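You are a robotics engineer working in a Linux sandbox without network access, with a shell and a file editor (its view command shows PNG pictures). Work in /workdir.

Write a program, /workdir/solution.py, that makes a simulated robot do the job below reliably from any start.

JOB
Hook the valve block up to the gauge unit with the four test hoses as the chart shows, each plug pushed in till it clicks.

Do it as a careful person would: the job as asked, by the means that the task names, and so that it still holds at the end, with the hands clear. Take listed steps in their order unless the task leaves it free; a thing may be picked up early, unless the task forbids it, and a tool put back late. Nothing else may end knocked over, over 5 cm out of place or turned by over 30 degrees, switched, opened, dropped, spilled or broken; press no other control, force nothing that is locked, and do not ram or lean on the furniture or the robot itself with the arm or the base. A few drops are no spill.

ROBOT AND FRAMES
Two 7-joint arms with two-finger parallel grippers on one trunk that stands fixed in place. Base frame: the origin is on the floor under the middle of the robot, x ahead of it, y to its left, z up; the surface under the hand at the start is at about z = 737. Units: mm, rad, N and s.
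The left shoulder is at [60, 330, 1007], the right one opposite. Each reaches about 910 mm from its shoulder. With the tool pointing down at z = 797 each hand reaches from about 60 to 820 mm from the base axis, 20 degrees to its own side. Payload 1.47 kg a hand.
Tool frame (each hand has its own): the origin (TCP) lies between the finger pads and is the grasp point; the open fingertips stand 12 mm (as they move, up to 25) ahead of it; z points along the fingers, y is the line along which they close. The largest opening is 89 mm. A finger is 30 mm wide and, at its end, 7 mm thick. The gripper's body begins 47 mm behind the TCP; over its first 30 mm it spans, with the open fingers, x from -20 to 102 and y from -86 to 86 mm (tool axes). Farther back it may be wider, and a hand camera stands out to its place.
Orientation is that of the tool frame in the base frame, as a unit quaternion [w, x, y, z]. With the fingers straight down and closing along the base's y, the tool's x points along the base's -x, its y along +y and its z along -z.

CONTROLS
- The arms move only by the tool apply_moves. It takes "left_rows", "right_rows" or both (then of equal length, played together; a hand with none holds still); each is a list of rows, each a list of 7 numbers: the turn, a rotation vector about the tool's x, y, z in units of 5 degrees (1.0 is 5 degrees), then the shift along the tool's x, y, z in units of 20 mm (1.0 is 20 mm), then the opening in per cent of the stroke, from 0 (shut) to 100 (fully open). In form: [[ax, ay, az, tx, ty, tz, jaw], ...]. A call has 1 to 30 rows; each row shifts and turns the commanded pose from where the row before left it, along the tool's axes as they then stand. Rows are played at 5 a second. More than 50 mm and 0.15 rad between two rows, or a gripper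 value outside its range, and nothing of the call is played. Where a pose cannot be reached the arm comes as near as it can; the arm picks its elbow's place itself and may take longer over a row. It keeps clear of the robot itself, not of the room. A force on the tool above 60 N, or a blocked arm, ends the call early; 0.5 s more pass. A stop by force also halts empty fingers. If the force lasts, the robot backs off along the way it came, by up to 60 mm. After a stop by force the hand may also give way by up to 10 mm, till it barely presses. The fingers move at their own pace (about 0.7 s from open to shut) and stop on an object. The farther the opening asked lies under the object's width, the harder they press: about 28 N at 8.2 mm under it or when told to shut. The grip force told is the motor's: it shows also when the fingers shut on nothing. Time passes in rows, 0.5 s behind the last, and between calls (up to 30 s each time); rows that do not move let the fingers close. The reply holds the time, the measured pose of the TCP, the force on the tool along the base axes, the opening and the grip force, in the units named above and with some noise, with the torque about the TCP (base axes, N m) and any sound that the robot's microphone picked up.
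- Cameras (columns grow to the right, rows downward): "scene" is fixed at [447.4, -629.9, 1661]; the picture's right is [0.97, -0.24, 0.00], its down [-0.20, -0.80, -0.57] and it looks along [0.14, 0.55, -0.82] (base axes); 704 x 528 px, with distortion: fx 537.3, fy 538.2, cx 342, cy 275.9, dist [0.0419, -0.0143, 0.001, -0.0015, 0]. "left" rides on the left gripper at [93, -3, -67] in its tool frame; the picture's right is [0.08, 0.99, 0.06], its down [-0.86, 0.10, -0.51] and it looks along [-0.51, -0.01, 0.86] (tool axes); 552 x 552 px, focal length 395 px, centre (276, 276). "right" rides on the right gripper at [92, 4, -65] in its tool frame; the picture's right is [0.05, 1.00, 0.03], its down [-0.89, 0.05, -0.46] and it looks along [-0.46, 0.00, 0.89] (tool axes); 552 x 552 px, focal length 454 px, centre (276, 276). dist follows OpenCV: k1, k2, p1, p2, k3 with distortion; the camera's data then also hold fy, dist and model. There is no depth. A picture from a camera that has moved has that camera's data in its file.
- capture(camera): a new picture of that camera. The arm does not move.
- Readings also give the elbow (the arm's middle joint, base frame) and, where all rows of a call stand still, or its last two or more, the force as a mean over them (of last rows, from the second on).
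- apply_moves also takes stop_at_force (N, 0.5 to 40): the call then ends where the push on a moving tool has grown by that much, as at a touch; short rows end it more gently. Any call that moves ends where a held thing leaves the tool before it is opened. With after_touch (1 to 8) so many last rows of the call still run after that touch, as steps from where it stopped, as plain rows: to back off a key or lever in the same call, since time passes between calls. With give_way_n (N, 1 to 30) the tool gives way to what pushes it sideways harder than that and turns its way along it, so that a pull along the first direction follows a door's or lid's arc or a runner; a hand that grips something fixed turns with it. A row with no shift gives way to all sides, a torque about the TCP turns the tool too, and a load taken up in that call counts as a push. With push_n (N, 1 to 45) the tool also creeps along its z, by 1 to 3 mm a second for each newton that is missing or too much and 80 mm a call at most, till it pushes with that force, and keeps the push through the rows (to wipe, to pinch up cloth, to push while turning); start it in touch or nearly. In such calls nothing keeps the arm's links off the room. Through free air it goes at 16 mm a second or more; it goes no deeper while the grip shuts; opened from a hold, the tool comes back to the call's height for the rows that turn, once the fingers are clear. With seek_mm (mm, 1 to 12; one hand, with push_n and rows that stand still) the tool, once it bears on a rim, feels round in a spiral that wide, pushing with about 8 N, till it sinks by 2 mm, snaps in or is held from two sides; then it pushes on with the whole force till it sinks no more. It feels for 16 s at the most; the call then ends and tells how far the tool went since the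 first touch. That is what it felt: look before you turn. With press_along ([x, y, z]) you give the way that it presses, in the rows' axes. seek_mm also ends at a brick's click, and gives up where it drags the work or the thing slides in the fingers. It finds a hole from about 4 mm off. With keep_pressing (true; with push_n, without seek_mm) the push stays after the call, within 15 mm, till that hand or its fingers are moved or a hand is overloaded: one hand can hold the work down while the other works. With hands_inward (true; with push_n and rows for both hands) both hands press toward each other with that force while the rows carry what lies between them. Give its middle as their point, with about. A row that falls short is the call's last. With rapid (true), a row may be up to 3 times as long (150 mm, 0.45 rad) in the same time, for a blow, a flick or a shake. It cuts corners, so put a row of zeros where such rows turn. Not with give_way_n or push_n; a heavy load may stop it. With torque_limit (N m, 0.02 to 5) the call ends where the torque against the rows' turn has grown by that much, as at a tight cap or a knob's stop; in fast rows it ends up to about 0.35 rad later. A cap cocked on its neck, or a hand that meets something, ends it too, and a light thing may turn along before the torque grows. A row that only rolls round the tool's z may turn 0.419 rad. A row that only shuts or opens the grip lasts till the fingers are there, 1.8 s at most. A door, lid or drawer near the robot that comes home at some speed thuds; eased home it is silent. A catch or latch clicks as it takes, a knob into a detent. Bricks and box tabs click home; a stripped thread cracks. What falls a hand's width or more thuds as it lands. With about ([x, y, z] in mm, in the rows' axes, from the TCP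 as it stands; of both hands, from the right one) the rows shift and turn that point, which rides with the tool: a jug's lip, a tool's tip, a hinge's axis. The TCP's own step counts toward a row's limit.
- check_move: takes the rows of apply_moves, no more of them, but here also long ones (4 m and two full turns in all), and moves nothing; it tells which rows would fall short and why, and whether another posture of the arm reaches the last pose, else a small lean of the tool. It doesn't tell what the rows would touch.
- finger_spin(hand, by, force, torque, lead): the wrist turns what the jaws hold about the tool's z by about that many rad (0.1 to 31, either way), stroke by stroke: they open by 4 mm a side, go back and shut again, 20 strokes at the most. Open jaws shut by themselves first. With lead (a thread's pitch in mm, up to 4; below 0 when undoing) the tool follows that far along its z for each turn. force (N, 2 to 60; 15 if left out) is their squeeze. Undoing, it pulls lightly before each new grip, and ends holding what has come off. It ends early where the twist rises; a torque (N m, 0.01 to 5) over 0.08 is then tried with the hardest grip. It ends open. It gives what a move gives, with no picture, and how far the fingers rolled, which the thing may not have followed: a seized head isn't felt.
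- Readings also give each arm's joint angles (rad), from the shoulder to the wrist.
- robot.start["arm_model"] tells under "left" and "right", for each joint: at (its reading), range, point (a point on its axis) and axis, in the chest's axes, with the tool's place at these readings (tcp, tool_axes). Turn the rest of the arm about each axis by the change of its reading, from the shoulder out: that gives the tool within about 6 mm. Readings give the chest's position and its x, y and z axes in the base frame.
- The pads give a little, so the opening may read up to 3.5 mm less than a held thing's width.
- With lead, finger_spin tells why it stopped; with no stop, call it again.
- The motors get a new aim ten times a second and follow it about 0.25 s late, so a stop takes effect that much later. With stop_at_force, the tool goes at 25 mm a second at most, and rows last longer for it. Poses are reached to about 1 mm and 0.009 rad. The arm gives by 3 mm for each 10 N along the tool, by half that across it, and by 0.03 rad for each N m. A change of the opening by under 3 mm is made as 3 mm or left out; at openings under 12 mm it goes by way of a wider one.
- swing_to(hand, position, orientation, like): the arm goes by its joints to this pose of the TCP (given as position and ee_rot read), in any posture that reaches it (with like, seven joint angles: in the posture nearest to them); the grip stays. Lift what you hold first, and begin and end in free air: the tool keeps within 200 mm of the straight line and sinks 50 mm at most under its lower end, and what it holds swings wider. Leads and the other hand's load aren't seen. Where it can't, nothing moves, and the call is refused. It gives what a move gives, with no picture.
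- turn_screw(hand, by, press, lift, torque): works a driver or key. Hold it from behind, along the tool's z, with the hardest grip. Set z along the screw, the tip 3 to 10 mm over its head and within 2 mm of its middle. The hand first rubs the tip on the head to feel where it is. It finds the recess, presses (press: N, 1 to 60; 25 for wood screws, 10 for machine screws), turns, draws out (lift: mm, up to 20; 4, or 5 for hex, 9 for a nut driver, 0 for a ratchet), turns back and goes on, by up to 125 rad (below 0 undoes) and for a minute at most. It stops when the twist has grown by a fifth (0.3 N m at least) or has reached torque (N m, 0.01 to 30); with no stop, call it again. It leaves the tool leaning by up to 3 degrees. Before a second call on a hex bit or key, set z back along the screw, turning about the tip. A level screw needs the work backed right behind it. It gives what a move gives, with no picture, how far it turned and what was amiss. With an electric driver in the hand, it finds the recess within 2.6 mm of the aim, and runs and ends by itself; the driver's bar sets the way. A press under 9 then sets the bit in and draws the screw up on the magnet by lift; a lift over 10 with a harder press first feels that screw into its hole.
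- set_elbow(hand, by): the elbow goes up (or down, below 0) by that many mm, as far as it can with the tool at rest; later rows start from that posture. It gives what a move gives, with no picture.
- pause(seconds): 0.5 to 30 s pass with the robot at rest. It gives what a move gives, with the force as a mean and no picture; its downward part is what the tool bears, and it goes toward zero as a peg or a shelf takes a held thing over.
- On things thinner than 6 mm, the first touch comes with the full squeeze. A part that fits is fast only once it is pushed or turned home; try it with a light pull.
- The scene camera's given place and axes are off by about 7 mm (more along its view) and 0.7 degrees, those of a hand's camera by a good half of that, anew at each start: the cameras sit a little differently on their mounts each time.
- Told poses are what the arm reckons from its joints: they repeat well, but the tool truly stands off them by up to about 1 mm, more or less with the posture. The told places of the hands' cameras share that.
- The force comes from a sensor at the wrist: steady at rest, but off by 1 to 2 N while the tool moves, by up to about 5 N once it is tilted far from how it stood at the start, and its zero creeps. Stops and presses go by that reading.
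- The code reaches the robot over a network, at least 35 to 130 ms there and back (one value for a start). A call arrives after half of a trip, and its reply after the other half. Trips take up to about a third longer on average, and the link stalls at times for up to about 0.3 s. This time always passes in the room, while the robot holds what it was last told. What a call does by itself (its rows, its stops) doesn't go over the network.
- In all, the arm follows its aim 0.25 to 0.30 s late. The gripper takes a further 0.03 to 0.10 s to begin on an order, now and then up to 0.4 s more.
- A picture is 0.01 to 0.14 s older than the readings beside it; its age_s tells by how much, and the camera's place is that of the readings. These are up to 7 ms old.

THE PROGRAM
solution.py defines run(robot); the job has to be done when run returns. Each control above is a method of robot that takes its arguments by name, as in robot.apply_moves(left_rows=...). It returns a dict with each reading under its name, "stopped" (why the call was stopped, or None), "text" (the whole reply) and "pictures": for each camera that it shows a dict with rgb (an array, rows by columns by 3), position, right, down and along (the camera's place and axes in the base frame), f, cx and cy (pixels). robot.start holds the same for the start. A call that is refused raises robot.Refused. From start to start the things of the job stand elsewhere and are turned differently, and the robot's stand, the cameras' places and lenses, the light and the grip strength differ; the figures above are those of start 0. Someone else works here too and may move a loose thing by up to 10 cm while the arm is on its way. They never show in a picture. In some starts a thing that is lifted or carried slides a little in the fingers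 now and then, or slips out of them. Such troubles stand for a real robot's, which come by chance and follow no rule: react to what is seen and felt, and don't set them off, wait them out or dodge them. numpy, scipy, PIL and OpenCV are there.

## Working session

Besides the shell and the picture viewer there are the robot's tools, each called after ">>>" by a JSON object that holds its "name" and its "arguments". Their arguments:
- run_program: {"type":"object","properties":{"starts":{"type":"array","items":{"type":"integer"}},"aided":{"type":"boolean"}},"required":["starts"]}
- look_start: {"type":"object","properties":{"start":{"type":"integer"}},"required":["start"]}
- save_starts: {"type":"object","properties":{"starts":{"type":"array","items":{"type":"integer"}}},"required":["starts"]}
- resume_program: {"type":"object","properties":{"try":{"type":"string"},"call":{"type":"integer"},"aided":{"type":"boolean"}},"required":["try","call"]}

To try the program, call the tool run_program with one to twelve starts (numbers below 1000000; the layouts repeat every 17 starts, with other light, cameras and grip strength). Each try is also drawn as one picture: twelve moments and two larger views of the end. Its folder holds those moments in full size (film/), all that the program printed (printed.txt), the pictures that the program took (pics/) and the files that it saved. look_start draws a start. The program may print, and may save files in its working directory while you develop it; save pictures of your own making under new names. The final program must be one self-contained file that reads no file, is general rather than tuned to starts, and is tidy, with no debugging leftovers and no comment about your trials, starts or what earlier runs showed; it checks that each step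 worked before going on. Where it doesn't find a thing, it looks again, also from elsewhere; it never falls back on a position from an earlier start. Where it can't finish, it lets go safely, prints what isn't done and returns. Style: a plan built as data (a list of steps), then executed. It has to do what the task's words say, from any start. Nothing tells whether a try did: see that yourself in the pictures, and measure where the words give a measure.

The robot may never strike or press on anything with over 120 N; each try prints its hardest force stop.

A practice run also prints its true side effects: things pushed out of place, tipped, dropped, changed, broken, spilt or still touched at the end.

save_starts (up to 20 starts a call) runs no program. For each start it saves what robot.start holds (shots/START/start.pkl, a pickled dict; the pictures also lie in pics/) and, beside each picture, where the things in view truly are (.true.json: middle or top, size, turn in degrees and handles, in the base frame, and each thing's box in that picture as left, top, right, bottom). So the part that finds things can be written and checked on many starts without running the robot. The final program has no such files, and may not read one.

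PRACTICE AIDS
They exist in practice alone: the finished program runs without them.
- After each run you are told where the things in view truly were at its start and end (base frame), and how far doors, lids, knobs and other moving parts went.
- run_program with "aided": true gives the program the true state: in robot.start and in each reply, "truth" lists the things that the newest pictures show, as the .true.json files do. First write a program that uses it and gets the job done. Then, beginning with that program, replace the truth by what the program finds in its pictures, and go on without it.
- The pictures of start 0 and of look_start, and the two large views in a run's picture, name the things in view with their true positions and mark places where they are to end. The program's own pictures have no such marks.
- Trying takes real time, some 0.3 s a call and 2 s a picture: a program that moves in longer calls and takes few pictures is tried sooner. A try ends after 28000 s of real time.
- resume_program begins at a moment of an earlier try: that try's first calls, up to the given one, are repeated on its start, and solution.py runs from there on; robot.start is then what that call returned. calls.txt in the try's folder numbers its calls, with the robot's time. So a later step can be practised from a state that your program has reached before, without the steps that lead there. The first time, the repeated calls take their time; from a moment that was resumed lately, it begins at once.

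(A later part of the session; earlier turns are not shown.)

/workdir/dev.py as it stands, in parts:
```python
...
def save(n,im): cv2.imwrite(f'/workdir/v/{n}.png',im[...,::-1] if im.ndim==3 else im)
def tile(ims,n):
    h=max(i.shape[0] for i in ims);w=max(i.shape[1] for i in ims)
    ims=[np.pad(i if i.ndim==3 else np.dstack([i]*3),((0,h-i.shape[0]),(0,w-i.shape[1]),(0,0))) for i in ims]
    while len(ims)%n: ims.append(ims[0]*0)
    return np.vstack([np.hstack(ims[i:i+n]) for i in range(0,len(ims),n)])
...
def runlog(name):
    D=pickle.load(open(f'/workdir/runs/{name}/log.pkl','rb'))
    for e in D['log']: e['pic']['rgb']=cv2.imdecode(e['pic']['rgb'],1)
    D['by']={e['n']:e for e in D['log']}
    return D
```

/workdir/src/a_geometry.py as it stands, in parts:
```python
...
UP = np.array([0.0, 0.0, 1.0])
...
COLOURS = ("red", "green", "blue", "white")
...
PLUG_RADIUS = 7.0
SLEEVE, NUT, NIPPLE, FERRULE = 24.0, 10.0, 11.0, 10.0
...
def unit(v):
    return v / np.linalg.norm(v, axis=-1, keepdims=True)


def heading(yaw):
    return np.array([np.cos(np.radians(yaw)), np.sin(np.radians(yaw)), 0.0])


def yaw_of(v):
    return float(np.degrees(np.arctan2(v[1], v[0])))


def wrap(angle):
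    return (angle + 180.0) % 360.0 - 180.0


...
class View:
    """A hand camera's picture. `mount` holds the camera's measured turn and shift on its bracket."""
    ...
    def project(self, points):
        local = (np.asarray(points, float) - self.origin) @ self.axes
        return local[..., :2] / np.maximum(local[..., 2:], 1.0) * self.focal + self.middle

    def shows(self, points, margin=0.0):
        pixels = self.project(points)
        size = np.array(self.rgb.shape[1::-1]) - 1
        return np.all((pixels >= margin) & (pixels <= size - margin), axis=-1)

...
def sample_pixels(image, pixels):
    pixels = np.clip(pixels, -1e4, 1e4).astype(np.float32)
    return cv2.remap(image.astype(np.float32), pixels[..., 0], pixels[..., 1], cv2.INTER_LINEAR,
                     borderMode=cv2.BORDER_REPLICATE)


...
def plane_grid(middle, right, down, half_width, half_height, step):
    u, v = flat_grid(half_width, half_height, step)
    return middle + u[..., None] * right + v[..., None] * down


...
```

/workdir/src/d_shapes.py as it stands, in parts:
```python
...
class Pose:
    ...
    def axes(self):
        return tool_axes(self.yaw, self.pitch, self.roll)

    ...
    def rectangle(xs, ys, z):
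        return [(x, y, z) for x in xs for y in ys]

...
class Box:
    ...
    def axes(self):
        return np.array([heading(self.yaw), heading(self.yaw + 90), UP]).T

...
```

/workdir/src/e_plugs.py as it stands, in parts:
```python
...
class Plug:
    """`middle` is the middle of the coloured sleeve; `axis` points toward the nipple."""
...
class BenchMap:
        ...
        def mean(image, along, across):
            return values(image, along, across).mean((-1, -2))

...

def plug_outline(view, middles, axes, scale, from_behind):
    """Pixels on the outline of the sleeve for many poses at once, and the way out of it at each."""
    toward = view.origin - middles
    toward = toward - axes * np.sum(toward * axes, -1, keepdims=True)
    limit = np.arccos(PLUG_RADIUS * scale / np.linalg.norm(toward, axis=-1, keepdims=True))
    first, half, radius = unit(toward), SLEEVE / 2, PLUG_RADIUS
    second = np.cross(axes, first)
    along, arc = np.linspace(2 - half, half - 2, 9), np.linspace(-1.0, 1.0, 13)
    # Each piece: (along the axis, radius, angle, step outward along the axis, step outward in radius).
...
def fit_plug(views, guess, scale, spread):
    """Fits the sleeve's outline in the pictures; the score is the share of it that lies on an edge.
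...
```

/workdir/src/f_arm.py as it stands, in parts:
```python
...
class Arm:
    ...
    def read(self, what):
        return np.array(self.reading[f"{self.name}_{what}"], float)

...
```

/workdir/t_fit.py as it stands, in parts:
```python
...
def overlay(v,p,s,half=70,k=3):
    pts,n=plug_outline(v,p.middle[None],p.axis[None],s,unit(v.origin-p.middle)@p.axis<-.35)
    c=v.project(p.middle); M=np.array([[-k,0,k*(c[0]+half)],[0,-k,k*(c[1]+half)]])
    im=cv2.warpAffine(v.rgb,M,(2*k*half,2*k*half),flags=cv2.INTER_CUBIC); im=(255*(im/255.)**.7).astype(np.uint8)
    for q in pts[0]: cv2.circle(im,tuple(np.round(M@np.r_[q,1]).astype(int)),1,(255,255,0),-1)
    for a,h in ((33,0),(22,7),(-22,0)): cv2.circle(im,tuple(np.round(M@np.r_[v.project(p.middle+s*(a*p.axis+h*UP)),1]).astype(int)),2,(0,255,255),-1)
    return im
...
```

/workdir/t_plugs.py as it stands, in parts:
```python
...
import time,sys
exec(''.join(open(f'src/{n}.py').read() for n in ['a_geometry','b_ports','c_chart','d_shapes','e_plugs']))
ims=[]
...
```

```bash
cd /workdir
sed -n 52,54p runs/012_start6/calls.txt | cut -c1-300; cat > t_ov.py <<'EOF'
from t_fit import *
D=runlog(sys.argv[1]); want=[int(x) for x in sys.argv[2:]]; ims=[]
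for ns,g,s,sp,r in D['fits']:
    if ns[-1] in want:
        e=D['by'][ns[-1]]; ims.append(overlay(View(e['pic'],e['mount']),Plug(**r),s,60,3))
save('a',tile(ims,4))
EOF
python3 t_ov.py 009_start6 267 269 600 606 51 697 443 455
```

```text
52 74.0 s capture
53 76.1 s apply_moves
54 77.9 s apply_moves
```

View /workdir/v/a.png

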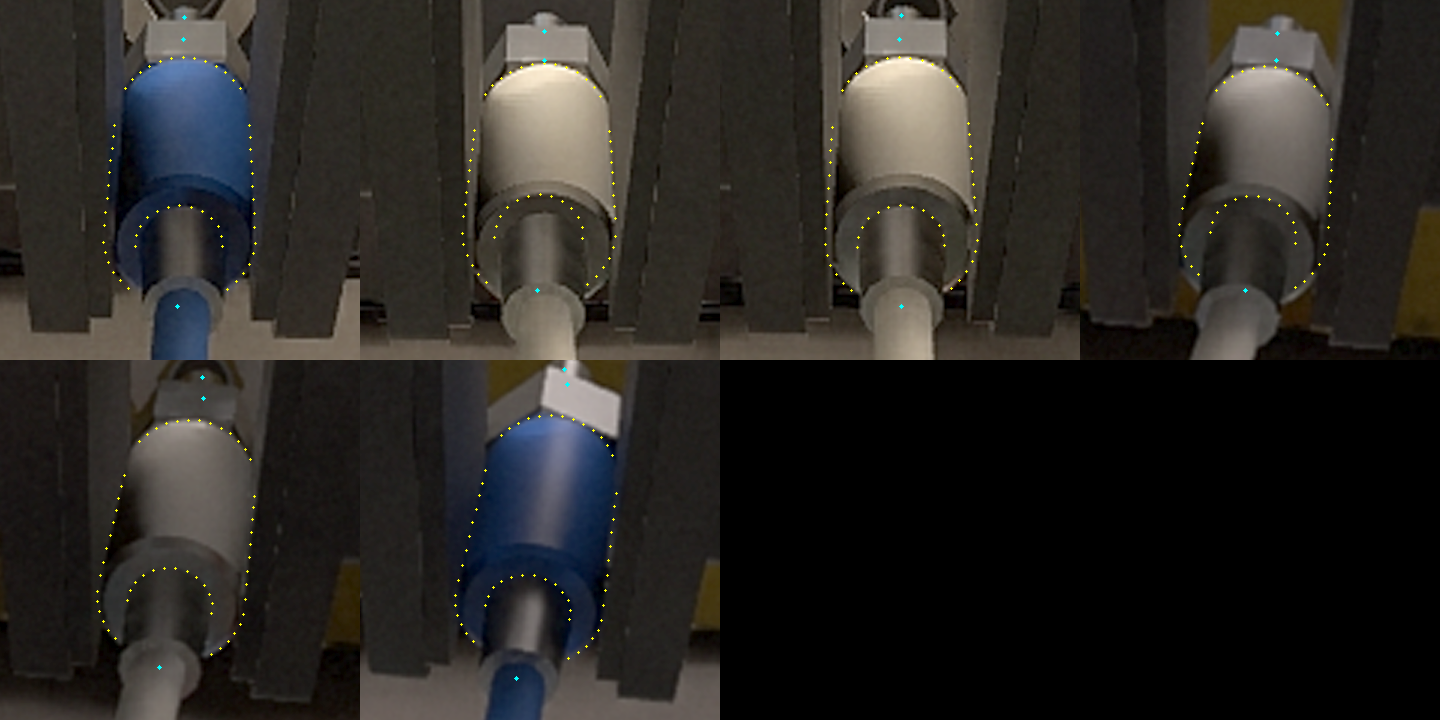

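```bash
cd /workdir && cat > t_side.py <<'EOF'
from t_fit import *
D=runlog('009_start6'); s=.935; C=[]
for ns,g,s_,sp,r in D['fits']:
    if sp[0]==2 and r['score']>.95 and r['colour']!='white':
        for n,e in D['by'].items():
            T=[t for t in e['truth'] if t['name']==f"{r['colour']} hose plug" and np.linalg.norm((t['centre']-(r['middle']+10*r['axis'])))<4]
            v=View(e['pic'],e['mount']); d=v.origin-r['middle']
            if T and e['hand']==D['by'][ns[0]]['hand'] and abs(unit(d)@r['axis'])<.25 and v.shows(r['middle'],60): C.append((np.linalg.norm(d)/v.focal,n,Plug(**r),v))
C.sort(key=lambda c:c[0]); ims=[]
for q,n,p,v in C[:4]:
    p=fit_plug([v],p,s,(1,1,1,2,1)); side=unit(np.cross(p.axis,v.origin-p.middle))
    g=plane_grid(p.middle+5*s*p.axis,p.axis*s,side*s,35,11,.0625)
    px=v.project(g).astype(np.float32); im=cv2.remap(v.rgb,px[...,0],px[...,1],cv2.INTER_CUBIC); im=(255*(im/255.)**.7).astype(np.uint8)
    for a in range(-30,41,1): cv2.line(im,((a+30)*16,0),((a+30)*16,14 if a%5 else 30),(255,255,0) if a else (255,0,0),1)
    for a,b,r in ((-22,-12,3.6),(-12,12,7),(12,22,7),(22,33,2.4)): cv2.rectangle(im,((a+30)*16,int((11-r)*16)),((b+30)*16,int((11+r)*16)),(255,255,0),1)
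    ims.append(im); print(n,round(q,2),round(unit(v.origin-p.middle)@p.axis,2))
save('a',tile(ims,2)[::1,::1]); im=cv2.imread('v/a.png'); cv2.imwrite('v/a.png',cv2.resize(im,None,fx=.7,fy=.7,interpolation=cv2.INTER_AREA))
EOF
python3 t_side.py
```

```text
367 0.7 -0.08
40 0.7 -0.09
76 0.7 -0.08
400 0.71 -0.08
```

View /workdir/v/a.png

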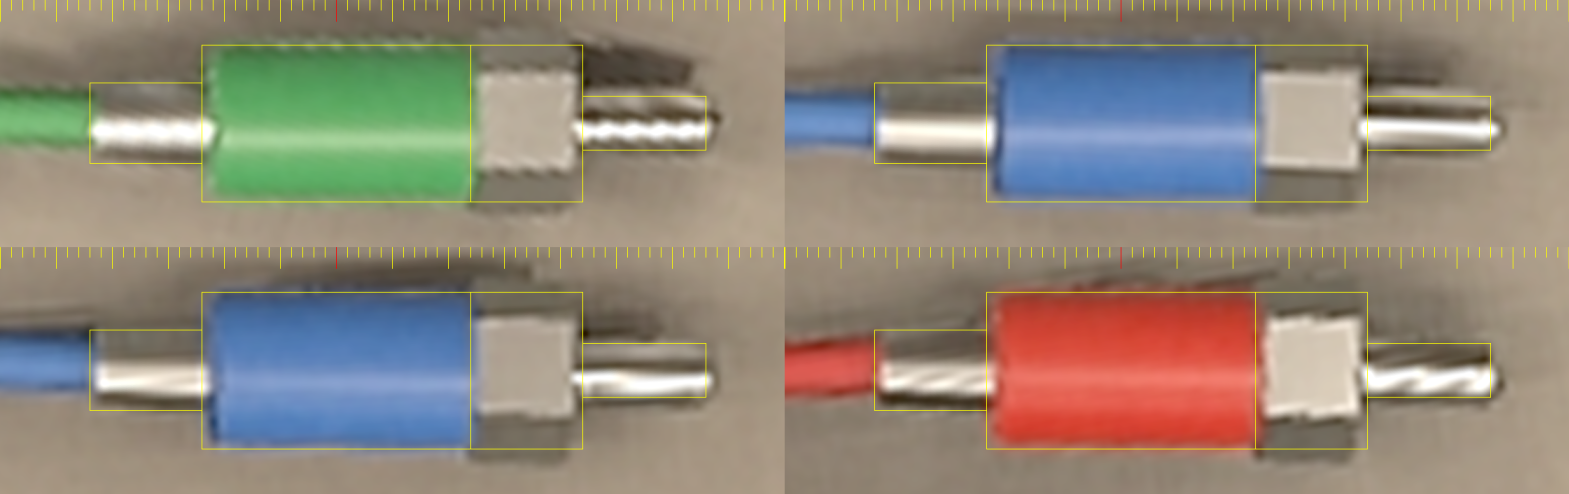

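```bash
cd /workdir && cat > t_held.py <<'EOF'
from t_fit import *
RIMS=[(12.0,7.0,.9,2.),(-11.0,7.0,.9,1),(-12.0,6.0,.9,.6),(-12.0,3.9,1.2,1),(-22.0,3.9,1.2,1),(-22.0,2.4,1.2,1),(33.0,2.8,.6,.7)]
def rim_scores(view,img,middles,axes,scale,rims,gap=1.0):
    toward=view.origin-middles; first=unit(toward-axes*np.sum(toward*axes,-1,keepdims=True)); second=np.cross(axes,first); out=[]
    for s,r,h,w in rims:
        a=np.linspace(-h,h,9)[:,None]
        def px(a): return view.project(middles[:,None]+scale*(s*axes[:,None]+r*(np.cos(a)*first[:,None]+np.sin(a)*second[:,None])))
        on=px(a); n=unit((px(a+.02)-on)[...,::-1]*[1,-1])
        d=sample_pixels(img,on+gap*n)-sample_pixels(img,on-gap*n)
        out.append(w*np.tanh(np.linalg.norm(d,axis=-1)/.5).mean(-1))
    return np.array(out)
def cases(names):
  for name in names:
    D=runlog(name)
    for ns,g,s,sp,r in D['fits']:
        if sp[0]>1: continue
        e=D['by'][ns[-1]]; c=r['middle']+10.5*s*r['axis']
        T=[t for t in e['truth'] if t['name']==f"{r['colour']} hose plug"]
        if T: yield ns[-1],e,View(e['pic'],e['mount']),Plug(**g),Plug(**r),s,min(T,key=lambda t:np.linalg.norm(t['centre']-c))
def logimg(v): return np.log(cv2.GaussianBlur(v.rgb.astype(np.float32),(0,0),.6)+15)
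if __name__=='__main__':
    P={}
    for n,e,v,g,r,s,t in cases(['009_start6']):
        if n in (427,): continue
        el=np.radians(np.arange(-10,10.1,.1)+t['tilt']-90)[:,None]; h=heading(yaw_of(r.axis))
        ax=np.cos(el)*h+np.sin(el)*UP; up=np.cos(el)*UP-np.sin(el)*h; up0=unit(UP-r.axis*r.axis[2])
        mid=r.middle+s*(12*r.axis+7*up0)-s*(12*ax+7*up)
        S=rim_scores(v,logimg(v),mid,ax,s,RIMS)
        P.setdefault((e['hand'][0],r.colour=='white'),[]).append(S)
        print(n,e['hand'][0],r.colour[0],'%.1f'%(np.argmax(S.sum(0))*.1-10),end=' | ')
    print()
    for k,S in P.items():
        S=np.mean(S,0)
        print(k,len(P[k]),[[(round(i*.1-10,1),round(float(x[i]),2)) for i in range(1,200) if x[i]==x[max(0,i-12):i+12].max() and x[i]>.12] for x in S[1:]])
EOF
python3 t_held.py
```

```text
49 l b -0.9 | 51 l b -1.1 | 85 l b -1.2 | 87 l b -0.8 | 114 l w -1.7 | 116 l w -0.8 | 164 l w -0.6 | 183 l w -0.4 | 185 l w -2.2 | 220 l w -1.1 | 222 l w -1.4 | 267 l w -1.6 | 269 l w -0.8 | 303 l w -0.2 | 305 l w -0.5 | 339 l w -0.9 | 341 l w -0.4 | 376 l g -1.2 | 378 l g -0.5 | 489 l r -0.1 | 491 l r -0.2 | 543 r w -0.4 | 562 r w -0.8 | 581 r w -1.2 | 600 r w 0.0 | 606 r w -0.7 | 643 r r -0.4 | 649 r r -0.4 | 678 r b -0.3 | 697 r b 0.0 | 716 r b -0.2 | 735 r b 0.4 | 754 r b 0.5 | 773 r b 0.1 | 792 r b -0.1 | 811 r g -0.2 | 817 r g 0.1 | 
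('l', False) 8 [[(-8.0, 0.21), (-0.7, 0.67), (2.7, 0.57), (8.1, 0.49)], [(-4.6, 0.33), (-1.3, 0.35), (3.8, 0.29), (9.9, 0.16)], [(-7.2, 0.38), (-1.8, 0.66), (2.1, 0.39), (6.9, 0.37), (9.4, 0.36)], [(-7.8, 0.42), (-3.9, 0.38), (-0.2, 0.67), (2.2, 0.53), (8.8, 0.3)], [(-7.4, 0.46), (-4.1, 0.57), (-0.8, 0.64), (5.4, 0.32), (8.3, 0.29)], [(-2.7, 0.3), (1.0, 0.51)]]
('l', True) 13 [[(-6.0, 0.19), (-0.8, 0.64), (2.8, 0.65), (8.2, 0.36)], [(-4.8, 0.36), (-1.4, 0.39), (3.9, 0.22)], [(-7.0, 0.53), (-1.7, 0.52), (1.8, 0.33), (4.8, 0.34), (7.2, 0.33)], [(-7.5, 0.35), (-2.5, 0.44), (-0.1, 0.6), (9.5, 0.3)], [(-9.7, 0.4), (-3.2, 0.52), (-0.8, 0.36), (2.5, 0.22), (6.3, 0.2), (8.0, 0.21)], [(0.1, 0.66), (8.5, 0.26)]]
('r', True) 5 [[(-5.5, 0.13), (-0.7, 0.67), (2.9, 0.45), (9.0, 0.29)], [(-4.8, 0.38), (-1.3, 0.26), (4.5, 0.2)], [(-6.9, 0.3), (-1.7, 0.47), (2.7, 0.28), (7.4, 0.31)], [(-6.6, 0.37), (-3.3, 0.34), (-0.1, 0.81), (6.3, 0.36)], [(-9.7, 0.27), (-3.4, 0.61), (1.1, 0.26), (2.8, 0.27), (8.7, 0.42)], [(0.2, 0.66), (6.6, 0.13), (8.9, 0.16)]]
('r', False) 11 [[(-8.6, 0.14), (-0.3, 0.52), (3.6, 0.43), (9.3, 0.3)], [(-4.4, 0.29), (-1.3, 0.23), (5.0, 0.22), (9.2, 0.22)], [(-9.7, 0.42), (-6.9, 0.23), (-1.6, 0.54), (4.2, 0.41)], [(-9.7, 0.41), (-3.9, 0.38), (0.3, 0.81), (3.0, 0.53), (9.8, 0.27)], [(-3.0, 0.61), (0.1, 0.79)], [(-3.1, 0.43), (0.6, 0.65)]]
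```

```bash
cd /workdir && python3 - <<'EOF'
import re
p='src/e_plugs.py'; s=open(p).read()
a=s.index('def plug_outline'); 
s=s[:a]+'''def on_plug(view, middles, axes, scale, along, radius, angle):
    """Pixels of points on a plug, for many poses at once; the angle counts from the side facing the camera."""
    toward = view.origin - middles
    facing = unit(toward - axes * np.sum(toward * axes, -1, keepdims=True))
    along, radius, angle = (x[:, None] for x in np.broadcast_arrays(along, radius, angle))
    radial = np.cos(angle) * facing[:, None] + np.sin(angle) * np.cross(axes, facing)[:, None]
    return view.project(middles[:, None] + scale * (along * axes[:, None] + radius * radial))


def varied(plug, changes):
    """Middles and axes of a plug that is shifted along, across and up, then turned in yaw and pitch."""
    side = unit(np.cross(UP, plug.axis))
    frame = np.array([plug.axis, side, np.cross(plug.axis, side)])
    return plug.middle + changes[:, :3] @ frame, unit(plug.axis + np.tan(np.radians(changes[:, 3:])) @ frame[1:])


def best_pose(guess, spread, merit, start=np.zeros(5), reach=1.0):
    """The pose of highest merit about a guess that may be off by `spread` (see `varied`)."""
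    random, change, scatter = np.random.default_rng(0), start, np.diag((reach * spread) ** 2)
    for blur in np.geomspace(1.0 + 3.0 * reach, 1.0, 9):
        trials = random.multivariate_normal(change, scatter, 500)
        best = trials[np.argsort(0.005 * np.sum((trials / spread) ** 2, -1) - merit(*varied(guess, trials), blur))[:40]]
        change, scatter = best.mean(0), 1.6 * np.cov(best.T) + np.diag((0.02 * spread) ** 2)
    middles, axes = varied(guess, change[None])
    return Plug(guess.colour, middles[0], axes[0], float(merit(middles, axes, 1.5)[0]))


def fit_sleeve(view, guess, scale, spread):
    """Fits a plug that is seen from the side by the outline of its sleeve."""
    image = cv2.GaussianBlur(view.rgb.astype(np.float32), (0, 0), 0.7)
    line, arc, ones = np.linspace(2 - SLEEVE / 2, SLEEVE / 2 - 2, 11), np.linspace(-1, 1, 11), np.ones(11)
    along, angle = np.r_[line, line, ones * SLEEVE / 2, -ones * SLEEVE / 2], np.r_[1.55 * ones, -1.55 * ones, arc, arc]

    def merit(middles, axes, blur):
        points = on_plug(view, middles, axes, scale, along, PLUG_RADIUS, angle)
        sides = points.reshape(-1, 2, 2, 11, 2)
        outward = unit(sides - sides[:, :, ::-1]).reshape(points.shape)
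        inside, outside = (sample_pixels(image, points + way * blur * outward) for way in (-1, 1))
        change = (inside - outside) / (inside.mean(-1) + outside.mean(-1) + 50)[..., None]
        light = change.mean(-1)
        if guess.colour == "white":
            contrast = np.maximum(light, -0.5 * light)
        else:
            contrast = np.maximum(1.5 * (change[..., COLOURS.index(guess.colour)] - light) + 0.25 * np.abs(light), 0)
        return np.tanh(contrast / 0.12).mean(-1)

    return best_pose(guess, np.array(spread, float), merit)


# Circular edges that show on a plug from behind: (place along it, radius, half of the arc in rad, weight).
RIMS = ((33.0, 2.9, 0.6, 0.10), (12.0, 7.0, 1.0, 0.27), (-10.6, 7.0, 1.0, 0.14), (-11.3, 6.2, 0.9, 0.07),
        (-11.3, 4.1, 1.3, 0.14), (-22.0, 3.9, 1.5, 0.14), (-22.0, 2.4, 1.4, 0.14))


def fit_rims(view, guess, scale, spread):
    """Fits a plug that is seen from behind, between the fingers, by its circular edges."""
    image = np.log(cv2.GaussianBlur(view.rgb.astype(np.float32), (0, 0), 0.6) + 15)
    along, radius, arc, weight = np.repeat(RIMS, 9, axis=0).T
    angle = arc * np.tile(np.linspace(-1, 1, 9), len(RIMS))

    def merit(middles, axes, blur):
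        points, further = (on_plug(view, middles, axes, scale, along, radius, angle + step) for step in (0, 0.02))
        across = blur * unit((further - points)[..., ::-1] * [1, -1])
        change = sample_pixels(image, points + across) - sample_pixels(image, points - across)
        return np.tanh(2 * np.linalg.norm(change, axis=-1)) @ weight / 9

    spread = np.array(spread, float)
    trials = np.array(list(itertools.product([0], np.arange(-1.8, 1.9, 0.6), np.arange(-6, 6.1, 0.3), [0], np.arange(-24, 24.1, 0.8))))
    start = trials[np.argmax(merit(*varied(guess, trials), 1.0) - 0.002 * np.sum((trials / spread) ** 2, -1))]
    return best_pose(guess, spread, merit, start, 0.25)


'''
open(p,'w').write(s)
EOF
cat > t_fit.py <<'EOF'
from dev import *
import time,sys
exec(''.join(open(f'src/{n}.py').read() for n in ['a_geometry','b_ports','c_chart','d_shapes','e_plugs','f_arm','g_grips']))
def overlay(v,p,s,half=70,k=3):
    along, radius, arc, weight = np.repeat(RIMS, 9, axis=0).T
    pts=on_plug(v,p.middle[None],p.axis[None],s,along,radius,arc*np.tile(np.linspace(-1,1,9),len(RIMS)))
    c=v.project(p.middle); M=np.array([[-k,0,k*(c[0]+half)],[0,-k,k*(c[1]+half)]])
    im=cv2.warpAffine(v.rgb,M,(2*k*half,2*k*half),flags=cv2.INTER_CUBIC); im=(255*(im/255.)**.7).astype(np.uint8)
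    for q in pts[0]: cv2.circle(im,tuple(np.round(M@np.r_[q,1]).astype(int)),1,(255,255,0),-1)
    return im
EOF
cat > t_held.py <<'EOF'
from t_fit import *
D=runlog('009_start6'); rng=np.random.default_rng(1)
for ns,g,s,sp,r in D['fits']:
    if sp[0]>1: continue
    e=D['by'][ns[-1]]; r=Plug(**r); T=[t for t in e['truth'] if t['name']==f"{r.colour} hose plug"]
    t=min(T,key=lambda t:np.linalg.norm(t['centre']-r.middle)); v=View(e['pic'],e['mount'])
    m,a=varied(r,rng.normal(size=(1,5))*[0,.5,2,1,6]); t0=time.time()
    p=fit_rims(v,Plug(r.colour,m[0],a[0]),s,(1,1,2.5,1.5,8))
    print(ns[-1],e['hand'][0],r.colour[0],np.round(p.middle+10.5*s*p.axis-t['centre'],1),'%.1f y%.1f s%.2f'%(np.degrees(p.axis[2])-t['tilt']+90,yaw_of(p.axis),p.score),end=' | ')
print(time.time()-t0)
EOF
python3 t_held.py
```

```text
49 l b [ 1.2  1.2 -0.7] -0.5 y1.9 s0.84 | 51 l b [-0.4  1.6 -0.2] -0.8 y2.2 s0.77 | 85 l b [ 0.1  1.7 -0.8] -0.8 y2.5 s0.85 | 87 l b [ 0.1  1.6 -0.6] -0.5 y2.4 s0.80 | 114 l w [-0.8  1.7 -0.7] -0.6 y2.7 s0.76 | 116 l w [ 0.7  1.7 -1.6] -0.3 y3.6 s0.84 | 164 l w [ 0.7  2.  -1.6] -0.0 y3.6 s0.83 | 183 l w [ 1.3  1.5 -0.9] 0.1 y2.4 s0.80 | 185 l w [ 0.9  1.4 -1.6] -0.6 y1.8 s0.79 | 220 l w [ 0.3  1.5 -0.4] -0.7 y2.3 s0.85 | 222 l w [-0.2  1.7 -0.6] -0.8 y3.1 s0.84 | 267 l w [ 0.5  1.6 -0.6] -0.9 y1.9 s0.79 | 269 l w [ 0.3  1.6 -1.3] -0.3 y2.6 s0.85 | 303 l w [ 0.3  1.2 -1.5] 0.0 y1.8 s0.78 | 305 l w [ 0.7  1.8 -1. ] 0.2 y1.6 s0.82 | 339 l w [ 1.   2.2 -1.6] -0.7 y2.3 s0.82 | 341 l w [ 0.5  2.3 -1.1] -0.1 y1.3 s0.83 | 376 l g [-0.   1.8 -0.7] -0.1 y2.1 s0.84 | 378 l g [ 0.5  1.6 -1.5] -0.1 y2.2 s0.76 | 427 l r [ 0.2  0.1 -3.7] -8.2 y2.3 s0.80 | 489 l r [ 0.6  1.5 -0.5] 1.4 y5.0 s0.83 | 491 l r [ 0.4  2.1 -0.8] 1.1 y3.5 s0.79 | 543 r w [-0.7  0.4  0.1] 0.3 y2.4 s0.75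 | 562 r w [-0.9 -0.6 -0.1] -0.3 y1.4 s0.80 | 581 r w [-1.1  0.1  0. ] -0.6 y2.0 s0.77 | 600 r w [-0.1 -0.1 -0.1] -0.1 y2.0 s0.78 | 606 r w [ 0.  -0.  -0.5] 0.2 y2.3 s0.79 | 643 r r [ 0.1  0.1 -0.9] 0.4 y1.7 s0.79 | 649 r r [ 0.9  0.2 -1.4] 0.2 y2.1 s0.78 | 678 r b [-0.2 -0.3 -0.4] 0.0 y2.1 s0.81 | 697 r b [ 0.4 -0.2 -0.5] 0.5 y1.5 s0.76 | 716 r b [-0.4 -0.6 -0.9] -0.1 y0.4 s0.77 | 735 r b [-0.1 -0.3 -0.9] 0.7 y1.4 s0.78 | 754 r b [ 0.2 -0.5 -0.8] 1.0 y1.1 s0.77 | 773 r b [ 0.2  0.3 -0.6] 0.3 y1.8 s0.79 | 792 r b [-0.1 -0.3 -0.8] 0.4 y1.4 s0.78 | 811 r g [-0.5 -0.3 -0.1] 0.5 y2.2 s0.76 | 817 r g [ 0.2 -0.  -1.4] 0.4 y1.8 s0.72 | 0.3167150020599365
```

```bash
cd /workdir && cat > t_sl.py <<'EOF'
from t_fit import *
D=runlog('009_start6'); R={}
for ns,g,s,sp,r in D['fits']:
    if sp[0]!=2: continue
    e=D['by'][ns[-1]]; r=Plug(**r); T=[t for t in e['truth'] if t['name']==f"{r.colour} hose plug"]
    t=min(T,key=lambda t:np.linalg.norm(t['centre']-r.middle)); v=View(e['pic'],e['mount']); t0=time.time()
    g=Plug(**g); p=fit_sleeve(v,g,s,sp)
    R.setdefault((e['hand'],r.colour=='white'),[]).append([*(p.middle+10.5*s*p.axis-t['centre']),*(g.middle+10.5*s*g.axis-t['centre'])[:2],wrap(2*(yaw_of(p.axis)-t['yaw']))/2,wrap(2*(yaw_of(g.axis)-t['yaw']))/2,p.score])
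for k,v in R.items(): print(k,len(v),np.median(v,0),np.std(v,0),np.min(v,0)[-1])
print(time.time()-t0)
save('a',tile([D['by'][n]['pic']['rgb'][::-1,::-1] for n in (418,439,442)],3))
EOF
python3 t_sl.py
```

```text
('left', False) 9 [ 1.81 -0.09 -3.22  1.87  0.32 -5.72 -6.    0.98] [ 1.08  1.1   1.21  1.17  1.1  38.58 37.58  0.02] 0.9419597387313843
('left', True) 7 [ 0.18  0.8  -1.57  0.47  0.54  2.73  3.    0.94] [ 0.39  0.42  0.22  0.45  0.21 27.09 27.79  0.01] 0.9301557540893555
('right', True) 5 [ 0.22  0.17 -1.98  0.67 -0.22 74.87 74.    0.91] [ 0.39  0.44  0.33  0.03  0.62 69.54 68.95  0.03] 0.8665153384208679
('right', False) 9 [ -0.2   -0.47  -2.45  -0.19  -0.29 -82.54 -83.     0.98] [ 0.51  0.38  0.39  0.81  0.67 34.8  34.46  0.02] 0.9316127896308899
0.03962135314941406
```

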